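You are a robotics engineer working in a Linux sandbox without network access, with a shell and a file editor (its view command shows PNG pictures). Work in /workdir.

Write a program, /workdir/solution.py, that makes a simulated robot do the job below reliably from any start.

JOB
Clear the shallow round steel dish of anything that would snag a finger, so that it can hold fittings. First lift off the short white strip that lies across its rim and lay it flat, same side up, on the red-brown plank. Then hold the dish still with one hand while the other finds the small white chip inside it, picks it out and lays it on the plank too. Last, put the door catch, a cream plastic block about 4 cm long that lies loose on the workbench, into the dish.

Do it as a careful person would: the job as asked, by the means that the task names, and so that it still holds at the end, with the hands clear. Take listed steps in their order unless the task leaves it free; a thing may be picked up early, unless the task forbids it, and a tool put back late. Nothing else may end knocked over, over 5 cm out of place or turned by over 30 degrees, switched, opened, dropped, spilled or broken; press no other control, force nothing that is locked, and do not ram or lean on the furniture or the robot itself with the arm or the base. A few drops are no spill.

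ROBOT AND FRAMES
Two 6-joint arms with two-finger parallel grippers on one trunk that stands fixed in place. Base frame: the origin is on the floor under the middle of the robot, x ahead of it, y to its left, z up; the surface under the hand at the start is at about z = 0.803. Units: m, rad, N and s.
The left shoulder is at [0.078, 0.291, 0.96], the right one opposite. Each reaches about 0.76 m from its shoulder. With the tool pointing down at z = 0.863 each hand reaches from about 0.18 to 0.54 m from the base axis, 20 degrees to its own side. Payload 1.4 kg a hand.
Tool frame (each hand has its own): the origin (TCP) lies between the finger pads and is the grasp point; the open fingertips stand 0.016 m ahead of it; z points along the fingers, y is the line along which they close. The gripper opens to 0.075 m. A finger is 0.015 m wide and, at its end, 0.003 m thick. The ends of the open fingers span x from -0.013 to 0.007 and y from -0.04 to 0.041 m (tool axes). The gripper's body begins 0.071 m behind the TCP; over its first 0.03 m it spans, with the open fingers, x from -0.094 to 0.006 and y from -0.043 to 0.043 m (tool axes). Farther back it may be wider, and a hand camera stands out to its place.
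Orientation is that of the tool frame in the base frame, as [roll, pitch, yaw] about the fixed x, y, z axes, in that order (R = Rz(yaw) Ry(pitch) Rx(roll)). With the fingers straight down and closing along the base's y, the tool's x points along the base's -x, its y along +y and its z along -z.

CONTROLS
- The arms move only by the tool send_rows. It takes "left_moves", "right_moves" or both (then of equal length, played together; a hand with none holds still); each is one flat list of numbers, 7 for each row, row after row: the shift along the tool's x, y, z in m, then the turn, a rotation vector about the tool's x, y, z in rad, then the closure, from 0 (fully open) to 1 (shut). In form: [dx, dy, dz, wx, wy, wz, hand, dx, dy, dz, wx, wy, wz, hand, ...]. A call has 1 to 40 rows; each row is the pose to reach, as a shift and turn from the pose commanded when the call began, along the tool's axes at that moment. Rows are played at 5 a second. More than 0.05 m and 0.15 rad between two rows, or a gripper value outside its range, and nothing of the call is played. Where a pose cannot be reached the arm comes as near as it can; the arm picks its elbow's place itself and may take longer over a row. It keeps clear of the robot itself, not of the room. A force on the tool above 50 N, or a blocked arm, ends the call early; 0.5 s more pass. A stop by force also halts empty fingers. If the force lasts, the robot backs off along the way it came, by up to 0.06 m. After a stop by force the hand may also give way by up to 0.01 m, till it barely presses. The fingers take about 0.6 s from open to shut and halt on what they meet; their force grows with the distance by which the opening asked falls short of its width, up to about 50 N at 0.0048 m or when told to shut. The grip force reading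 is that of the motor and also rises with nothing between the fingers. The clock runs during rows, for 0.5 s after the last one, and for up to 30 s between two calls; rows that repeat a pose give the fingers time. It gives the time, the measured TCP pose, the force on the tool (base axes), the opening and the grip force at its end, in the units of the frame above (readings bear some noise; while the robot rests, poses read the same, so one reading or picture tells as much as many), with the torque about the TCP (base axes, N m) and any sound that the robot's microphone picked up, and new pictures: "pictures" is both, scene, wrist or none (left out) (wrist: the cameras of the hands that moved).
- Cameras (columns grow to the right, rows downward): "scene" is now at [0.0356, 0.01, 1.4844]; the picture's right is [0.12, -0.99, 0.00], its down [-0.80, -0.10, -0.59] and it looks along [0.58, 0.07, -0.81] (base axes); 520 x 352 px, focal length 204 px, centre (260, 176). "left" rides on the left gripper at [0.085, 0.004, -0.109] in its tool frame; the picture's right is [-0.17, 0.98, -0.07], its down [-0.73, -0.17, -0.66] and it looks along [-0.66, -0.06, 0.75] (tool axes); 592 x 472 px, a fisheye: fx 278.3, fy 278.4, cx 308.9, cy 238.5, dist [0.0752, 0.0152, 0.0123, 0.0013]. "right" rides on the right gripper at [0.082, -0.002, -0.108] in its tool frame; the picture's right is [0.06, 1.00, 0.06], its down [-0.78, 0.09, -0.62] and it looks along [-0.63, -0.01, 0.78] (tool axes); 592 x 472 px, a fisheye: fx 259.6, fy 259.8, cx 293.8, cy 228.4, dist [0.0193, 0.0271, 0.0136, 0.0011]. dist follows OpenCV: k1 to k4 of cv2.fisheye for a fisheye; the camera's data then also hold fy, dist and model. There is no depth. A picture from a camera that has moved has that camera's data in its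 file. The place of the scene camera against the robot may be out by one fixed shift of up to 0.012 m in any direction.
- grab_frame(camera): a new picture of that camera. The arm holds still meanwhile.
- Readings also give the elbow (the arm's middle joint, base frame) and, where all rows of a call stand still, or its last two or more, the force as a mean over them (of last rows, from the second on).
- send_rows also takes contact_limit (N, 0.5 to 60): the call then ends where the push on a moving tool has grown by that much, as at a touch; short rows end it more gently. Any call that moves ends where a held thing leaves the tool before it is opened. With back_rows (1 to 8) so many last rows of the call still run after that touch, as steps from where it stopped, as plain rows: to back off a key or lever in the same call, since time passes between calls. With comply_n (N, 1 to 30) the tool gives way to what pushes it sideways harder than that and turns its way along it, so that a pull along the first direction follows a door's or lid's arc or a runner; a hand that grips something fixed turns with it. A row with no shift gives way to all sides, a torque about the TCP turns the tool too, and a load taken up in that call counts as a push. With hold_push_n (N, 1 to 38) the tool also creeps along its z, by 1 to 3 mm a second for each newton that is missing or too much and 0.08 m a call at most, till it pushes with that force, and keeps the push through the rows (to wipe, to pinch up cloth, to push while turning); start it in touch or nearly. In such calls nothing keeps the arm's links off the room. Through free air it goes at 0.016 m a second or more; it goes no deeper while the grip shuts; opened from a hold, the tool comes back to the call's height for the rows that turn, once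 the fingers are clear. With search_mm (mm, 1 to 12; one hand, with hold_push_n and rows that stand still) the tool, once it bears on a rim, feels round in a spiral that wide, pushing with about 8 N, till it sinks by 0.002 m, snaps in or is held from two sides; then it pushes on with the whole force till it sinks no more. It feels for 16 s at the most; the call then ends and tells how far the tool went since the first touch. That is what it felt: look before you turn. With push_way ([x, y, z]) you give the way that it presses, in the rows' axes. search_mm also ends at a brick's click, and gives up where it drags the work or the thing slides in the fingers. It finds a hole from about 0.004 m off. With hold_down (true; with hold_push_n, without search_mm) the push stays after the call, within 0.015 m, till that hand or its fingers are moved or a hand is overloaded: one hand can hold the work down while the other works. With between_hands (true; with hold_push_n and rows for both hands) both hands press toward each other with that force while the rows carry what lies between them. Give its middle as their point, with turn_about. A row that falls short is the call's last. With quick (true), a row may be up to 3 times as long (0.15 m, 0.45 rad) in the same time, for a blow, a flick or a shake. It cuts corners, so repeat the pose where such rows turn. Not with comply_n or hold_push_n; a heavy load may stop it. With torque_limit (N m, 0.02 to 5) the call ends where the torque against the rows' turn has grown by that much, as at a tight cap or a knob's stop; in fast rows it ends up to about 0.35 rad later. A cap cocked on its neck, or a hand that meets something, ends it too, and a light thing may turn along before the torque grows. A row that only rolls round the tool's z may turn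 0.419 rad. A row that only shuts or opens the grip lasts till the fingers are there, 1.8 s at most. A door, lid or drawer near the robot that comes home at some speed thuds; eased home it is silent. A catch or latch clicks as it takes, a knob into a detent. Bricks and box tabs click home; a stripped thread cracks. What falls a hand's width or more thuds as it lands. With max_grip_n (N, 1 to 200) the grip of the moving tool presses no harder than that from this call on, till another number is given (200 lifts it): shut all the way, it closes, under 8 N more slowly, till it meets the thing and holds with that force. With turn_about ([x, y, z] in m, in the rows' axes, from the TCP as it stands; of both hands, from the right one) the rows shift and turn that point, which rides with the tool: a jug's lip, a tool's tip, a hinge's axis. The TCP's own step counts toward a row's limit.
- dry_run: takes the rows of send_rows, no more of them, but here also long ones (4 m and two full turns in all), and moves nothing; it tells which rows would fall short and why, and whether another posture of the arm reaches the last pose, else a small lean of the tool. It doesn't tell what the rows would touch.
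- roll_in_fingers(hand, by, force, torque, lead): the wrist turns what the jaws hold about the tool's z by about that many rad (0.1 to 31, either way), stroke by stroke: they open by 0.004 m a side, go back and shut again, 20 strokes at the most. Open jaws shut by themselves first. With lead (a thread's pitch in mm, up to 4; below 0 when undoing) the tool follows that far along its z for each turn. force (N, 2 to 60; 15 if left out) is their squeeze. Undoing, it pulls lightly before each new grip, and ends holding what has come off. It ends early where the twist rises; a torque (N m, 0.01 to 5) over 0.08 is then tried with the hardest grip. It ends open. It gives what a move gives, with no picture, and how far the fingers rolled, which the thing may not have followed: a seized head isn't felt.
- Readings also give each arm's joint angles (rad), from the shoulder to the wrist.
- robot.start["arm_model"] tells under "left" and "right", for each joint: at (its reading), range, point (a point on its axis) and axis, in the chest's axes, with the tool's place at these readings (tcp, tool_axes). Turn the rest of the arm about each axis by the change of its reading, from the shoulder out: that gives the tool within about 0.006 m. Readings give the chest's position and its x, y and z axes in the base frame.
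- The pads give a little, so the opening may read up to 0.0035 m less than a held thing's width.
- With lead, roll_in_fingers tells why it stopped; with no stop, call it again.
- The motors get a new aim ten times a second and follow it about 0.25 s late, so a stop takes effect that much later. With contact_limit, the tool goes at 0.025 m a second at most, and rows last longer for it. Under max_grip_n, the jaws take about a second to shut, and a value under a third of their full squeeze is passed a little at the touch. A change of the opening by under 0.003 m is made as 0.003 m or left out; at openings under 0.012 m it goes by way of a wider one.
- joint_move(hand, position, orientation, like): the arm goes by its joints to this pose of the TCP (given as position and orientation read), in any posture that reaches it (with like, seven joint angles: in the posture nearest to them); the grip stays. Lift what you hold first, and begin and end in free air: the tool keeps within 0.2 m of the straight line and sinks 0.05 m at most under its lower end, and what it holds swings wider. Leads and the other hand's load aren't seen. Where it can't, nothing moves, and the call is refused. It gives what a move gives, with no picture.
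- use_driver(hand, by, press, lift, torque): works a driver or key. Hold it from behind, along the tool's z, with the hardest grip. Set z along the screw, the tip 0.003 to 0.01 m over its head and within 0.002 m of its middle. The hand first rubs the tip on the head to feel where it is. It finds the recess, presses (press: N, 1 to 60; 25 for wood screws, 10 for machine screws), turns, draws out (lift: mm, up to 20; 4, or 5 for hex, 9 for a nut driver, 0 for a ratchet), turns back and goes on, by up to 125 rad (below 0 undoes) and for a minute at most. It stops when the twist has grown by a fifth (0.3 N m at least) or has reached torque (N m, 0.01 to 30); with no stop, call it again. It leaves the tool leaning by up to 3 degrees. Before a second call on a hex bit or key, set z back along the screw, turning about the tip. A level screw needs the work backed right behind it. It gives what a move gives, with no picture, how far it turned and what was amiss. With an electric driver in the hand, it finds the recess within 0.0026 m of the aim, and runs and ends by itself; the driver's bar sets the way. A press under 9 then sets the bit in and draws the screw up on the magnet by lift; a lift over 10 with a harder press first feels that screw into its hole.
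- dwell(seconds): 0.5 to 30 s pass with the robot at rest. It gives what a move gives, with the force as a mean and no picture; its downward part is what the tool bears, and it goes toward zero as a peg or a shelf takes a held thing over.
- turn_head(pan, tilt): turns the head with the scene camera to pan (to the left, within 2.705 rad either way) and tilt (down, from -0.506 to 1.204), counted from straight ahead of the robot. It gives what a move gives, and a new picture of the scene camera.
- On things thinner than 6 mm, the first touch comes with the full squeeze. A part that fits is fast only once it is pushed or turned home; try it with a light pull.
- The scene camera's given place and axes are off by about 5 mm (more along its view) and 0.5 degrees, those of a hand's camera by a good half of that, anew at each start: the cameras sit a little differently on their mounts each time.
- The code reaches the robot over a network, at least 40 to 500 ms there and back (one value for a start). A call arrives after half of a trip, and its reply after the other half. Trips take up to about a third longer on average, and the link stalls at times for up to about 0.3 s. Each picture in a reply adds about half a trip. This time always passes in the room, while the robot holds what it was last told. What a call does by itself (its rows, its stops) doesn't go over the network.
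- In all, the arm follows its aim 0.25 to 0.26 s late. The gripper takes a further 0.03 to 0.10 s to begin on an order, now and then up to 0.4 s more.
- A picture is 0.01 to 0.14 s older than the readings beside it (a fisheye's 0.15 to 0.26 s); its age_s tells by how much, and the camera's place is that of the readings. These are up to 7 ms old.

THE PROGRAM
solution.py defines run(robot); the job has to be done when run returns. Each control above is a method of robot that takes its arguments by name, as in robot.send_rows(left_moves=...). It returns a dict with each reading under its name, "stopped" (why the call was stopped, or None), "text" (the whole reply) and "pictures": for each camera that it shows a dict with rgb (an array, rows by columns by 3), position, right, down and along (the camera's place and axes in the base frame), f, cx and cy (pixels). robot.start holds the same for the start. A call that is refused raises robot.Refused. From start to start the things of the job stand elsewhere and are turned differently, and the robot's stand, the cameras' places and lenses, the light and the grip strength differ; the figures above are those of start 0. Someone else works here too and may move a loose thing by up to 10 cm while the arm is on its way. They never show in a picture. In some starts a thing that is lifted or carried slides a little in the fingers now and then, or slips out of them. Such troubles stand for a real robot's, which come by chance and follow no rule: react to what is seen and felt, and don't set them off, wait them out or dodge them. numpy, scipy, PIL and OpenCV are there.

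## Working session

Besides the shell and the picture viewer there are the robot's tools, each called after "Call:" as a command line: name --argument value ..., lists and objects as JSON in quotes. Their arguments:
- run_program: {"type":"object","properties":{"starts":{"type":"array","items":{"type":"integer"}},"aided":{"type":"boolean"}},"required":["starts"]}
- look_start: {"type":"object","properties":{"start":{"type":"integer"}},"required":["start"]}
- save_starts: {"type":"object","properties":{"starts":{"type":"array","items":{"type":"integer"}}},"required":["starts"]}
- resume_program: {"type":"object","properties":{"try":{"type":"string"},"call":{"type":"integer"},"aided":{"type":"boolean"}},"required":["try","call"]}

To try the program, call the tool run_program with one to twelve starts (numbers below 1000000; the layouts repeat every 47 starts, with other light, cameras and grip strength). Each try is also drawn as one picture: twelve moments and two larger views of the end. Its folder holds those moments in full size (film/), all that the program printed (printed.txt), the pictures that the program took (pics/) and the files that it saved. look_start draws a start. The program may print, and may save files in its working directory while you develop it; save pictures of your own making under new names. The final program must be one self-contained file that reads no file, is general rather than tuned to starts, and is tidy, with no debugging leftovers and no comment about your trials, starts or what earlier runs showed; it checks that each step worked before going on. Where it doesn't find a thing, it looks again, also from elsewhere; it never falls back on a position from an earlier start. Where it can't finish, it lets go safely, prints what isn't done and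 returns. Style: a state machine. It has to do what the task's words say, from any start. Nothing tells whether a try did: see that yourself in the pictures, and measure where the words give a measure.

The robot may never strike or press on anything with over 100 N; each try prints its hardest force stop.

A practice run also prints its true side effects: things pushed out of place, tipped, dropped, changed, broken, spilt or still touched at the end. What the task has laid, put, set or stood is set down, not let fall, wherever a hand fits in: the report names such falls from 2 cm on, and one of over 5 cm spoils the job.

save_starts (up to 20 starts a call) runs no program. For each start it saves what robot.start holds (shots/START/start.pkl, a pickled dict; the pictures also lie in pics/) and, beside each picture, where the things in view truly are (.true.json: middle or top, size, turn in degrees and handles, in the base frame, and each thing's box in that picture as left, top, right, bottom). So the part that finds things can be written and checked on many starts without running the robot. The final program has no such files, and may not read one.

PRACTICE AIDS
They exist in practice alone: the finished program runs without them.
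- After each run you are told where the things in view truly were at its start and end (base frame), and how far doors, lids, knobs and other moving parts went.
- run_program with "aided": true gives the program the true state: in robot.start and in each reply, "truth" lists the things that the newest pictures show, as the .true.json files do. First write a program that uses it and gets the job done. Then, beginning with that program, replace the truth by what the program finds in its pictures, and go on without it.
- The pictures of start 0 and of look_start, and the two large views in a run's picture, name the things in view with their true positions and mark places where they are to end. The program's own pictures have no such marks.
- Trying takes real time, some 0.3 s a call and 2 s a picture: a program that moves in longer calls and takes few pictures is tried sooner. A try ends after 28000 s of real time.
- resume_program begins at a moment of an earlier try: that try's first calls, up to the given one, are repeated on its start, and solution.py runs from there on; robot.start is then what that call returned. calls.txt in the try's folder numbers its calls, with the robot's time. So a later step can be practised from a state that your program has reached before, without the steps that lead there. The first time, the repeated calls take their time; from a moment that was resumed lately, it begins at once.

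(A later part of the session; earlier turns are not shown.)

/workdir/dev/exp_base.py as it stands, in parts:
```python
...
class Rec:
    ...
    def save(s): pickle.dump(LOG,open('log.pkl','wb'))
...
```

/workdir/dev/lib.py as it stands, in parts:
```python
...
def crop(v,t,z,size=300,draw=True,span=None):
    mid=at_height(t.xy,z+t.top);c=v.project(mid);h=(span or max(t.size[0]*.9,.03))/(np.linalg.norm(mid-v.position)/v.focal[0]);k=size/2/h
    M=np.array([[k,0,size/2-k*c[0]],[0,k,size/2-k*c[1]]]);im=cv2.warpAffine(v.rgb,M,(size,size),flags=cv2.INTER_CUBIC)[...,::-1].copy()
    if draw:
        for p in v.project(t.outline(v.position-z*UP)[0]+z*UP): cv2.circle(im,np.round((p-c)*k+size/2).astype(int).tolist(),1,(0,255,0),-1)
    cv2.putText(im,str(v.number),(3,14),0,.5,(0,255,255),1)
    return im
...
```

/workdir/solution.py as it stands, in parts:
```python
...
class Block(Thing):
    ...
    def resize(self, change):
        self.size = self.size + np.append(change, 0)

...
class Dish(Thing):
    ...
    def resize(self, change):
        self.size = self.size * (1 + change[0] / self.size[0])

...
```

Call:
run_program --starts '[46,133,180,351,255,504,505,506,507,508,510,511]'

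```text
start 46: the program ran to its end; ended at 382 s after 154 calls; force stops 0; side effects: none; picture: runs/024_start46/film.png
truly, at the start (base frame, m): short trim strip middle [0.464, -0.096, 0.842], turned 83.0 degrees; hardwood plank middle [0.425, -0.373, 0.811], turned -179.0 degrees; steel parts dish middle [0.464, -0.096, 0.821], turned 83.0 degrees; plastic chip middle [0.461, -0.12, 0.808], turned 83.0 degrees; door catch middle [0.452, 0.116, 0.813], turned -40.0 degrees; bottle cap middle [0.722, 0.16, 0.946], turned -159.0 degrees
truly, at the end (base frame, m): short trim strip middle [0.422, -0.372, 0.822], turned 1.0 degrees; hardwood plank middle [0.425, -0.373, 0.811], turned -179.0 degrees; steel parts dish middle [0.467, -0.096, 0.821], turned 88.0 degrees; plastic chip middle [0.553, -0.372, 0.821], turned 15.0 degrees; door catch middle [0.463, -0.093, 0.817], turned -130.0 degrees; screw tub middle [0.315, -0.712, 0.845], turned 135.0 degrees
truly, parts that move: blower trigger slides from 0 (shut) to 7 (open) mm: -0 at the start, -0 to -0 on the way, -0 at the end; spray button slides from 0 (shut) to 4 (open) mm: -0 at the start, -0 to -0 on the way, -0 at the end
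Done: the strip and the chip lie on the plank, the door catch in the dish.

start 133: the program ran to its end; ended at 546 s after 237 calls; force stops 0; side effects: none; picture: runs/024_start133/film.png
truly, at the start (base frame, m): short trim strip middle [0.524, 0.02, 0.804], turned 96.0 degrees; hardwood plank middle [0.501, -0.211, 0.81], turned 12.0 degrees; steel parts dish middle [0.524, 0.02, 0.824], turned 96.0 degrees; plastic chip middle [0.526, -0.003, 0.812], turned 96.0 degrees; door catch middle [0.529, 0.244, 0.813], turned -152.0 degrees
truly, at the end (base frame, m): short trim strip middle [0.53, -0.214, 0.821], turned 12.0 degrees; hardwood plank middle [0.501, -0.211, 0.81], turned 12.0 degrees; steel parts dish middle [0.519, 0.023, 0.818], turned 93.0 degrees; plastic chip middle [0.629, -0.182, 0.82], turned 26.0 degrees; door catch middle [0.515, 0.029, 0.816], turned -120.0 degrees; screw tub middle [0.539, -0.585, 0.844], turned 80.0 degrees
truly, parts that move: blower trigger slides from 0 (shut) to 7 (open) mm: -0 at the start, -0 to -0 on the way, -0 at the end; spray button slides from 0 (shut) to 4 (open) mm: -0 at the start, -0 to -0 on the way, -0 at the end
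Done: the strip and the chip lie on the plank, the door catch in the dish.

start 180: the program ran to its end; ended at 561 s after 255 calls; force stops 0; side effects: none; picture: runs/024_start180/film.png
truly, at the start (base frame, m): short trim strip middle [0.524, 0.02, 0.804], turned 96.0 degrees; hardwood plank middle [0.501, -0.211, 0.81], turned 12.0 degrees; steel parts dish middle [0.524, 0.02, 0.824], turned 96.0 degrees; plastic chip middle [0.526, -0.003, 0.812], turned 96.0 degrees; door catch middle [0.529, 0.244, 0.813], turned -152.0 degrees
truly, at the end (base frame, m): short trim strip middle [0.572, -0.198, 0.821], turned 11.0 degrees; hardwood plank middle [0.5, -0.211, 0.81], turned 12.0 degrees; steel parts dish middle [0.521, 0.02, 0.818], turned 92.0 degrees; plastic chip middle [0.439, -0.225, 0.82], turned 71.0 degrees; door catch middle [0.508, 0.031, 0.816], turned -119.0 degrees; screw tub middle [0.538, -0.585, 0.844], turned 80.0 degrees
truly, parts that move: blower trigger slides from 0 (shut) to 7 (open) mm: -0 at the start, -0 to -0 on the way, -0 at the end; spray button slides from 0 (shut) to 4 (open) mm: -0 at the start, -0 to -0 on the way, -0 at the end
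take: the chip is not in the fingers
Done: the strip and the chip lie on the plank, the door catch in the dish.

start 351: the program ran to its end; ended at 370 s after 162 calls; force stops 0; side effects: none; picture: runs/024_start351/film.png
truly, at the start (base frame, m): short trim strip middle [0.636, 0.021, 0.829], turned 84.0 degrees; hardwood plank middle [0.529, -0.194, 0.8], turned -11.0 degrees; steel parts dish middle [0.636, 0.021, 0.809], turned 84.0 degrees; plastic chip middle [0.634, -0.003, 0.796], turned 84.0 degrees; door catch middle [0.5, 0.224, 0.802], turned -17.0 degrees
truly, at the end (base frame, m): short trim strip middle [0.483, -0.187, 0.811], turned -10.0 degrees; hardwood plank middle [0.53, -0.194, 0.8], turned -11.0 degrees; steel parts dish middle [0.644, 0.022, 0.809], turned 90.0 degrees; plastic chip middle [0.616, -0.217, 0.809], turned 91.0 degrees; door catch middle [0.639, 0.032, 0.806], turned -110.0 degrees; screw tub middle [0.527, -0.587, 0.834], turned 67.0 degrees
Done: the strip and the chip lie on the plank, the door catch in the dish.

start 255: the program ran to its end; ended at 436 s after 163 calls; force stops 0; side effects: none; picture: runs/024_start255/film.png
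truly, at the start (base frame, m): short trim strip middle [0.633, 0.036, 0.843], turned 93.0 degrees; hardwood plank middle [0.554, -0.221, 0.813], turned 147.0 degrees; steel parts dish middle [0.633, 0.036, 0.822], turned 93.0 degrees; plastic chip middle [0.634, 0.011, 0.809], turned 93.0 degrees; door catch middle [0.515, 0.175, 0.815], turned 157.0 degrees
truly, at the end (base frame, m): short trim strip middle [0.529, -0.202, 0.825], turned -24.0 degrees; hardwood plank middle [0.554, -0.221, 0.813], turned 147.0 degrees; steel parts dish middle [0.63, 0.035, 0.822], turned 91.0 degrees; plastic chip middle [0.645, -0.281, 0.823], turned 102.0 degrees; door catch middle [0.623, 0.041, 0.819], turned 70.0 degrees
Done: the strip and the chip lie on the plank, the door catch in the dish.

start 504: the program ran to its end; ended at 408 s after 172 calls; force stops 0; side effects: none; picture: runs/024_start504/film.png
truly, at the start (base frame, m): short trim strip middle [0.521, 0.114, 0.837], turned 85.0 degrees; hardwood plank middle [0.462, -0.195, 0.807], turned 146.0 degrees; steel parts dish middle [0.521, 0.114, 0.816], turned 85.0 degrees; plastic chip middle [0.518, 0.09, 0.804], turned 85.0 degrees; door catch middle [0.401, 0.217, 0.81], turned 14.0 degrees; screw tub middle [0.387, -0.495, 0.841], turned 52.0 degrees; hand brush middle [0.63, -0.65, 0.837], turned 95.0 degrees; yellow duster middle [0.382, -0.706, 0.799], its own corners [[0.512, -0.845, 0.799], [0.522, -0.585, 0.799], [0.259, -0.572, 0.799], [0.25, -0.832, 0.799]], 100% lying open
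truly, at the end (base frame, m): short trim strip middle [0.46, -0.196, 0.819], turned -34.0 degrees; hardwood plank middle [0.465, -0.193, 0.807], turned 146.0 degrees; steel parts dish middle [0.524, 0.111, 0.816], turned 88.0 degrees; plastic chip middle [0.354, -0.121, 0.818], turned 116.0 degrees; door catch middle [0.525, 0.11, 0.814], turned 40.0 degrees; screw tub middle [0.387, -0.495, 0.841], turned 52.0 degrees; yellow duster middle [0.382, -0.706, 0.799], its own corners [[0.512, -0.845, 0.799], [0.522, -0.585, 0.799], [0.259, -0.572, 0.799], [0.25, -0.832, 0.799]], 100% lying open
take: the door catch is no longer where it was
Done: the strip and the chip lie on the plank, the door catch in the dish.

start 505: the program ran to its end; ended at 350 s after 152 calls; force stops 0; side effects: none; picture: runs/024_start505/film.png
truly, at the start (base frame, m): short trim strip middle [0.447, -0.025, 0.849], turned 91.0 degrees; hardwood plank middle [0.416, -0.288, 0.818], turned 8.0 degrees; steel parts dish middle [0.447, -0.025, 0.828], turned 91.0 degrees; plastic chip middle [0.447, -0.049, 0.815], turned 91.0 degrees; door catch middle [0.44, 0.1, 0.82], turned 73.0 degrees; refill bottle middle [0.714, 0.294, 0.883], turned -157.0 degrees; bottle cap middle [0.714, 0.294, 0.953], turned -157.0 degrees; screw tub middle [0.414, -0.659, 0.852], turned 130.0 degrees; aluminium door track middle [0.667, 0.534, 0.817], turned -118.0 degrees; steel tube offcut middle [0.759, -0.131, 0.85], turned 49.0 degrees; sanding pad middle [0.768, 0.105, 0.826], turned 85.0 degrees; cordless blower middle [0.592, 0.658, 0.908], turned 138.0 degrees
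truly, at the end (base frame, m): short trim strip middle [0.41, -0.286, 0.83], turned 8.0 degrees; hardwood plank middle [0.415, -0.288, 0.818], turned 8.0 degrees; steel parts dish middle [0.446, -0.024, 0.828], turned 91.0 degrees; plastic chip middle [0.551, -0.267, 0.828], turned 54.0 degrees; door catch middle [0.445, -0.024, 0.824], turned 61.0 degrees; screw tub middle [0.414, -0.659, 0.852], turned 130.0 degrees
Done: the strip and the chip lie on the plank, the door catch in the dish.

start 506: the program ran to its end; ended at 362 s after 149 calls; force stops 0; side effects: none; picture: runs/024_start506/film.png
truly, at the start (base frame, m): short trim strip middle [0.456, -0.073, 0.844], turned 86.0 degrees; hardwood plank middle [0.463, -0.364, 0.816], turned -11.0 degrees; steel parts dish middle [0.456, -0.073, 0.824], turned 86.0 degrees; plastic chip middle [0.455, -0.096, 0.812], turned 86.0 degrees; door catch middle [0.334, 0.03, 0.817], turned 74.0 degrees; battery release button middle [0.675, 0.5, 0.967], slid to -0.0 (shut 0.0, open 0.004); blower trigger middle [0.6, 0.601, 0.965], slid to -0.0 (shut 0.0, open 0.007); bottle cap middle [0.728, 0.234, 0.95], turned -135.0 degrees; large battery pack middle [0.68, 0.494, 0.909], turned 37.0 degrees; cordless blower middle [0.595, 0.608, 0.906], turned 37.0 degrees
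truly, at the end (base frame, m): short trim strip middle [0.462, -0.363, 0.828], turned -11.0 degrees; hardwood plank middle [0.463, -0.364, 0.816], turned -11.0 degrees; steel parts dish middle [0.46, -0.069, 0.824], turned 91.0 degrees; plastic chip middle [0.326, -0.337, 0.827], turned 49.0 degrees; door catch middle [0.45, -0.059, 0.821], turned 51.0 degrees; screw tub middle [0.355, -0.71, 0.849], turned 82.0 degrees
truly, parts that move: battery release button slides from 0 (shut) to 4 (open) mm: -0 at the start, -0 to -0 on the way, -0 at the end; blower trigger slides from 0 (shut) to 7 (open) mm: -0 at the start, -0 to -0 on the way, -0 at the end
Done: the strip and the chip lie on the plank, the door catch in the dish.

start 507: the program ran to its end; ended at 342 s after 152 calls; force stops 0; side effects: none; picture: runs/024_start507/film.png
truly, at the start (base frame, m): short trim strip middle [0.457, -0.034, 0.845], turned 85.0 degrees; hardwood plank middle [0.404, -0.31, 0.814], turned -80.0 degrees; steel parts dish middle [0.457, -0.034, 0.824], turned 85.0 degrees; plastic chip middle [0.455, -0.058, 0.811], turned 85.0 degrees; door catch middle [0.375, 0.231, 0.817], turned 100.0 degrees; bottle cap middle [0.73, 0.25, 0.949], turned -105.0 degrees
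truly, at the end (base frame, m): short trim strip middle [0.4, -0.299, 0.826], turned 101.0 degrees; hardwood plank middle [0.404, -0.31, 0.814], turned -80.0 degrees; steel parts dish middle [0.46, -0.033, 0.824], turned 90.0 degrees; plastic chip middle [0.375, -0.162, 0.824], turned 70.0 degrees; door catch middle [0.461, -0.036, 0.821], turned 61.0 degrees; screw tub middle [0.434, -0.673, 0.848], turned 81.0 degrees; yellow duster middle [0.329, -0.855, 0.807], its own corners [[0.461, -0.993, 0.807], [0.468, -0.733, 0.807], [0.205, -0.723, 0.807], [0.199, -0.983, 0.807]], 100% lying open
Done: the strip and the chip lie on the plank, the door catch in the dish.

start 508: the program ran to its end; ended at 371 s after 152 calls; force stops 0; side effects: none; picture: runs/024_start508/film.png
truly, at the start (base frame, m): short trim strip middle [0.44, -0.018, 0.843], turned 89.0 degrees; hardwood plank middle [0.314, -0.312, 0.811], turned 118.0 degrees; steel parts dish middle [0.44, -0.018, 0.821], turned 89.0 degrees; plastic chip middle [0.44, -0.043, 0.808], turned 89.0 degrees; door catch middle [0.376, 0.151, 0.814], turned 111.0 degrees; bottle cap middle [0.712, 0.293, 0.946], turned -112.0 degrees; refill bottle middle [0.712, 0.293, 0.876], turned -112.0 degrees
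truly, at the end (base frame, m): short trim strip middle [0.304, -0.294, 0.823], turned 113.0 degrees; hardwood plank middle [0.314, -0.312, 0.811], turned 118.0 degrees; steel parts dish middle [0.441, -0.017, 0.821], turned 90.0 degrees; plastic chip middle [0.371, -0.427, 0.821], turned 28.0 degrees; door catch middle [0.441, -0.019, 0.818], turned 80.0 degrees; screw tub middle [0.428, -0.625, 0.845], turned 84.0 degrees; yellow duster middle [0.367, -0.846, 0.803], its own corners [[0.508, -0.975, 0.803], [0.497, -0.715, 0.803], [0.234, -0.722, 0.803], [0.245, -0.982, 0.803]], 100% lying open
truly, parts that move: hinge arm turns from 0 (shut) to 100 (open) degrees: -0 at the start, -0 to -0 on the way, -0 at the end
Done: the strip and the chip lie on the plank, the door catch in the dish.

start 510: the program ran to its end; ended at 383 s after 143 calls; force stops 0; side effects: none; picture: runs/024_start510/film.png
truly, at the start (base frame, m): short trim strip middle [0.457, -0.07, 0.848], turned 87.0 degrees; hardwood plank middle [0.414, -0.37, 0.817], turned 58.0 degrees; steel parts dish middle [0.457, -0.07, 0.826], turned 87.0 degrees; plastic chip middle [0.455, -0.094, 0.813], turned 87.0 degrees; door catch middle [0.4, 0.058, 0.818], turned -77.0 degrees
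truly, at the end (base frame, m): short trim strip middle [0.419, -0.364, 0.829], turned 58.0 degrees; hardwood plank middle [0.415, -0.37, 0.817], turned 58.0 degrees; steel parts dish middle [0.46, -0.069, 0.826], turned 90.0 degrees; plastic chip middle [0.491, -0.253, 0.828], turned 43.0 degrees; door catch middle [0.451, -0.061, 0.822], turned -120.0 degrees; screw tub middle [0.448, -0.677, 0.85], turned 32.0 degrees
truly, parts that move: blower trigger slides from 0 (shut) to 7 (open) mm: -0 at the start, -0 to -0 on the way, -0 at the end
Done: the strip and the chip lie on the plank, the door catch in the dish.

start 511: the program ran to its end; ended at 371 s after 155 calls; force stops 0; side effects: none; picture: runs/024_start511/film.png
truly, at the start (base frame, m): short trim strip middle [0.46, -0.025, 0.837], turned 86.0 degrees; hardwood plank middle [0.358, -0.283, 0.806], turned -55.0 degrees; steel parts dish middle [0.46, -0.025, 0.816], turned 86.0 degrees; plastic chip middle [0.458, -0.049, 0.803], turned 86.0 degrees; door catch middle [0.475, 0.166, 0.808], turned -86.0 degrees
truly, at the end (base frame, m): short trim strip middle [0.338, -0.258, 0.818], turned 121.0 degrees; hardwood plank middle [0.357, -0.283, 0.806], turned -55.0 degrees; steel parts dish middle [0.465, -0.022, 0.816], turned 90.0 degrees; plastic chip middle [0.418, -0.371, 0.816], turned 50.0 degrees; door catch middle [0.466, -0.024, 0.812], turned -110.0 degrees; screw tub middle [0.36, -0.634, 0.84], turned 121.0 degrees; yellow duster middle [0.342, -0.847, 0.799], its own corners [[0.477, -0.984, 0.799], [0.48, -0.723, 0.799], [0.217, -0.717, 0.799], [0.214, -0.977, 0.799]], 100% lying open
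Done: the strip and the chip lie on the plank, the door catch in the dish.
```

```bash
cd /workdir; python - <<'E'
import numpy as np
R={46:([0.422,-0.372,0.822],1,[0.425,-0.373,0.811],-179,[0.467,-0.096,0.821],[0.553,-0.372,0.821],[0.463,-0.093,0.817],[0.464,-0.096]),
133:([0.53,-0.214,0.821],12,[0.501,-0.211,0.81],12,[0.519,0.023,0.818],[0.629,-0.182,0.82],[0.515,0.029,0.816],[0.524,0.02]),
180:([0.572,-0.198,0.821],11,[0.5,-0.211,0.81],12,[0.521,0.02,0.818],[0.439,-0.225,0.82],[0.508,0.031,0.816],[0.524,0.02]),
351:([0.483,-0.187,0.811],-10,[0.53,-0.194,0.8],-11,[0.644,0.022,0.809],[0.616,-0.217,0.809],[0.639,0.032,0.806],[0.636,0.021]),
255:([0.529,-0.202,0.825],-24,[0.554,-0.221,0.813],147,[0.63,0.035,0.822],[0.645,-0.281,0.823],[0.623,0.041,0.819],[0.633,0.036]),
504:([0.46,-0.196,0.819],-34,[0.465,-0.193,0.807],146,[0.524,0.111,0.816],[0.354,-0.121,0.818],[0.525,0.11,0.814],[0.521,0.114]),
505:([0.41,-0.286,0.83],8,[0.415,-0.288,0.818],8,[0.446,-0.024,0.828],[0.551,-0.267,0.828],[0.445,-0.024,0.824],[0.447,-0.025]),
506:([0.462,-0.363,0.828],-11,[0.463,-0.364,0.816],-11,[0.46,-0.069,0.824],[0.326,-0.337,0.827],[0.45,-0.059,0.821],[0.456,-0.073]),
507:([0.4,-0.299,0.826],101,[0.404,-0.31,0.814],-80,[0.46,-0.033,0.824],[0.375,-0.162,0.824],[0.461,-0.036,0.821],[0.457,-0.034]),
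508:([0.304,-0.294,0.823],113,[0.314,-0.312,0.811],118,[0.441,-0.017,0.821],[0.371,-0.427,0.821],[0.441,-0.019,0.818],[0.44,-0.018]),
510:([0.419,-0.364,0.829],58,[0.415,-0.37,0.817],58,[0.46,-0.069,0.826],[0.491,-0.253,0.828],[0.451,-0.061,0.822],[0.457,-0.07]),
511:([0.338,-0.258,0.818],121,[0.357,-0.283,0.806],-55,[0.465,-0.022,0.816],[0.418,-0.371,0.816],[0.466,-0.024,0.812],[0.46,-0.025])}
for k,(s,sy,p,py,d,c,ca,d0) in R.items():
    s,p,d,c,ca=map(np.array,(s,p,d,c,ca)); a=np.radians(py); M=np.array([[np.cos(a),-np.sin(a)],[np.sin(a),np.cos(a)]])
    b=np.radians(sy); u=np.array([np.cos(b),np.sin(b)]); v=np.array([-u[1],u[0]])
    cs=np.array([s[:2]+i*0.092*u+j*0.01*v for i in(-1,1) for j in(-1,1)])
    ms=(np.array([0.175,0.044])-np.abs((cs-p[:2])@M)).min()
    mc=(np.array([0.175,0.044])-np.abs((c-p)[:2]@M)).min()-0.013
    gap=abs((c-s)[:2]@u)-0.092-0.013
    print(k,'strip margin %.0f dz %.0f | chip margin %.0f dz %.0f gap %.0f | catch off %.0f dz %.0f | dish moved %.0f'%tuple(1000*x for x in(ms,s[2]-p[2],mc,c[2]-p[2],gap,np.linalg.norm((ca-d)[:2]),ca[2]-d[2],np.linalg.norm(d[:2]-d0))))
E
cat runs/024_start180/printed.txt; ls runs/024_start180 runs/024_start180/pics | head -120
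```

```text
46 strip margin 33 dz 11 | chip margin 30 dz 10 gap 26 | catch off 5 dz -4 | dish moved 3
133 strip margin 25 dz 11 | chip margin 29 dz 10 gap -2 | catch off 7 dz -2 | dish moved 6
180 strip margin 10 dz 11 | chip margin 30 dz 10 gap 31 | catch off 17 dz -2 | dish moved 3
351 strip margin 30 dz 11 | chip margin 25 dz 9 gap 31 | catch off 11 dz -3 | dish moved 8
255 strip margin 17 dz 12 | chip margin 30 dz 10 gap 33 | catch off 9 dz -3 | dish moved 3
504 strip margin 29 dz 12 | chip margin 29 dz 11 gap 25 | catch off 1 dz -2 | dish moved 4
505 strip margin 31 dz 12 | chip margin 24 dz 10 gap 37 | catch off 1 dz -4 | dish moved 1
506 strip margin 33 dz 12 | chip margin 22 dz 11 gap 33 | catch off 14 dz -3 | dish moved 6
507 strip margin 30 dz 12 | chip margin 11 dz 10 gap 34 | catch off 3 dz -3 | dish moved 3
508 strip margin 26 dz 12 | chip margin 27 dz 10 gap 44 | catch off 2 dz -3 | dish moved 1
510 strip margin 34 dz 12 | chip margin 23 dz 11 gap 27 | catch off 12 dz -4 | dish moved 3
511 strip margin 26 dz 12 | chip margin 30 dz 10 gap 33 | catch off 2 dz -4 | dish moved 6
take: the chip is not in the fingers
Done: the strip and the chip lie on the plank, the door catch in the dish.
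runs/024_start180:
calls.txt
film
film.png
pics
printed.txt
solution.py

runs/024_start180/pics:
000_left.json
000_left.png
000_right.json
000_right.png
000_scene.json
000_scene.png
001_scene.json
001_scene.png
008_scene.json
008_scene.png
012_left.json
012_left.png
014_left.json
014_left.png
017_left.json
017_left.png
019_left.json
019_left.png
022_left.json
022_left.png
024_left.json
024_left.png
031_right.json
031_right.png
034_right.json
034_right.png
037_right.json
037_right.png
039_right.json
039_right.png
042_right.json
042_right.png
044_right.json
044_right.png
051_scene.json
051_scene.png
058_right.json
058_right.png
060_right.json
060_right.png
063_right.json
063_right.png
065_right.json
065_right.png
067_right.json
067_right.png
070_right.json
070_right.png
072_right.json
072_right.png
074_right.json
074_right.png
077_right.json
077_right.png
079_right.json
079_right.png
083_left.json
083_left.png
086_left.json
086_left.png
088_left.json
088_left.png
100_right.json
100_right.png
102_right.json
102_right.png
105_right.json
105_right.png
107_right.json
107_right.png
109_right.json
109_right.png
112_right.json
112_right.png
114_right.json
114_right.png
146_right.json
146_right.png
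148_right.json
148_right.png
150_right.json
150_right.png
163_scene.json
163_scene.png
177_scene.json
177_scene.png
179_right.json
179_right.png
181_right.json
181_right.png
183_right.json
183_right.png
187_left.json
187_left.png
189_left.json
189_left.png
191_left.json
191_left.png
202_right.json
202_right.png
204_right.json
204_right.png
207_right.json
207_right.png
223_right.json
223_right.png
225_right.json
225_right.png
227_right.json
227_right.png
240_scene.json
```

View /workdir/runs/024_start46/film.png

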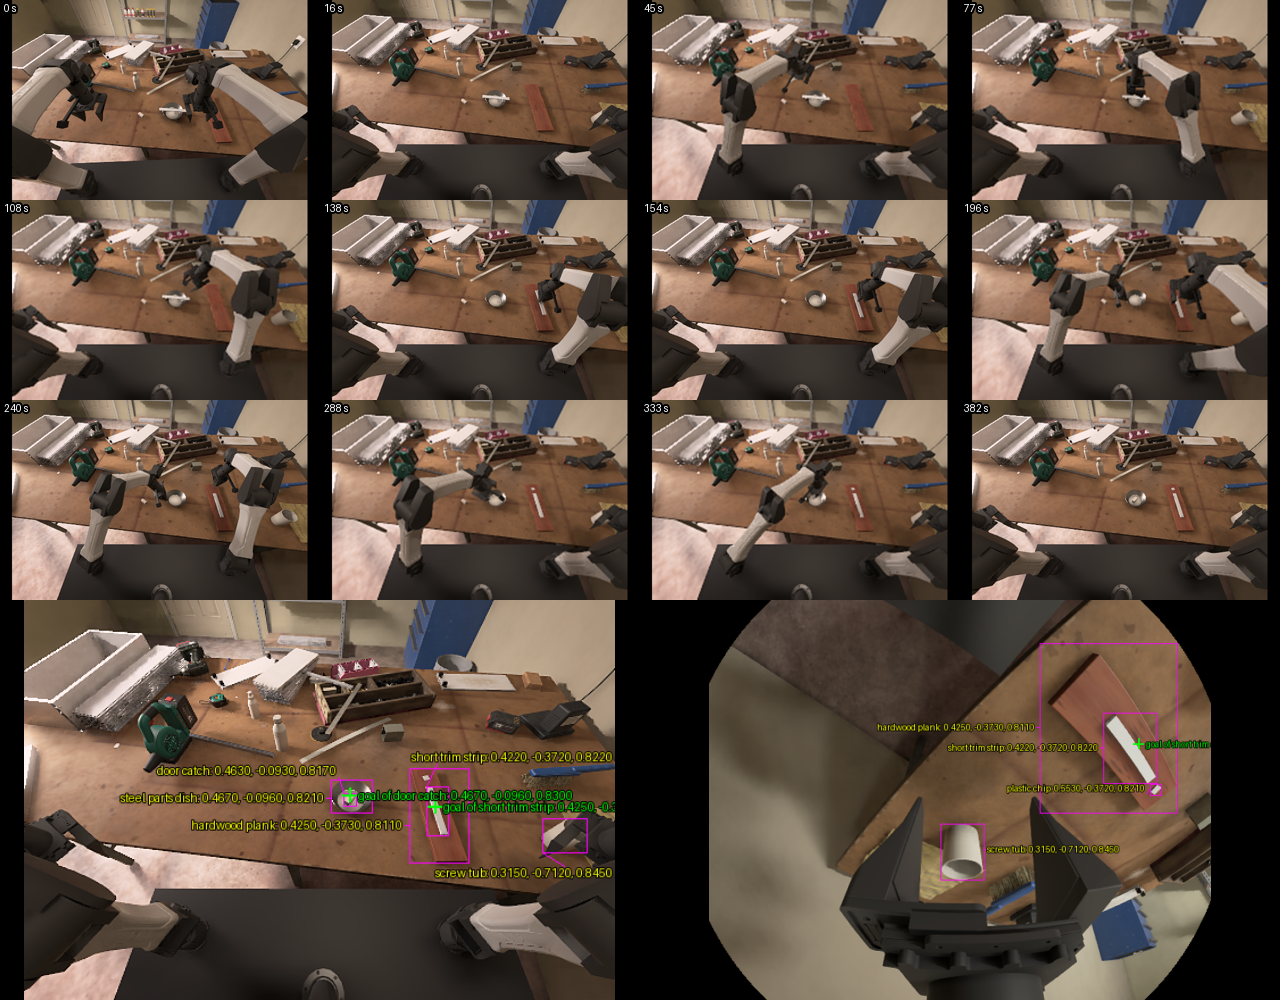

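View /workdir/runs/024_start180/film.png

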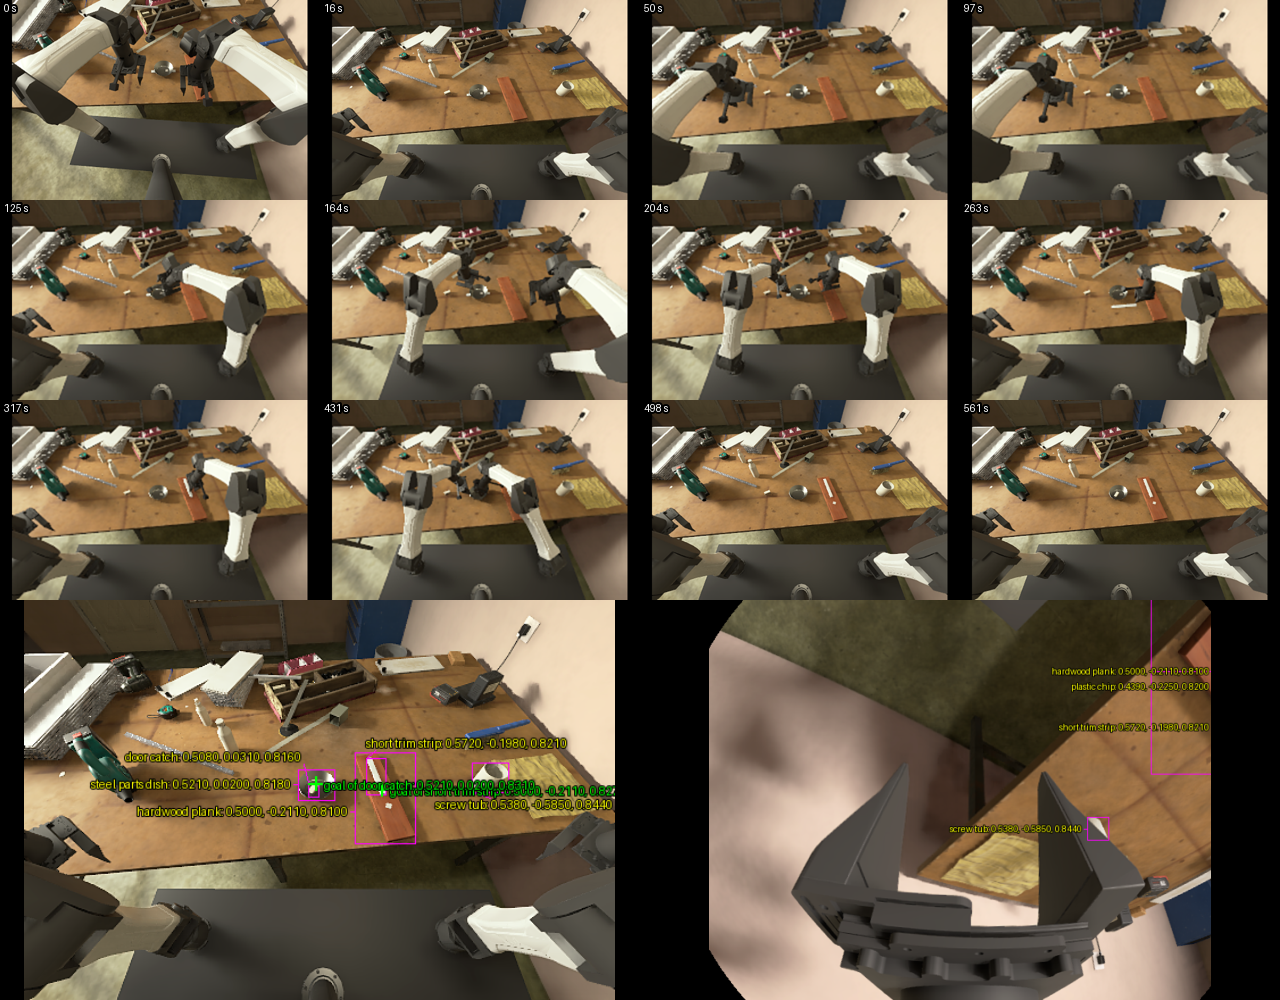

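```bash
cd /workdir && python - <<'E'
import glob,json,numpy as np
from PIL import Image,ImageDraw
tiles=[]
for s in [46,133,180,351,255,504,505,506,507,508,510,511]:
    f=sorted(glob.glob(f'runs/024_start{s}/pics/*_scene.png'))[-1]
    im=Image.open(f).convert('RGB').crop((190,105,410,245)).resize((440,280),Image.LANCZOS)
    ImageDraw.Draw(im).text((4,4),str(s),fill=(255,255,0)); tiles.append(im)
M=Image.new('RGB',(1320,1120))
for i,t in enumerate(tiles): M.paste(t,(440*(i%3),280*(i//3)))
M.save('view/ends_024.png')
fs=sorted(glob.glob('runs/024_start133/pics/*_right.png'))[-2:]
print(fs)
M=Image.new('RGB',(1184,472))
for i,f in enumerate(fs): M.paste(Image.open(f),(592*i,0))
M.save('view/chip_024_133.png')
E
cmp solution.py runs/024_start46/solution.py && echo same
```

```text
['runs/024_start133/pics/267_right.png', 'runs/024_start133/pics/269_right.png']
same
```

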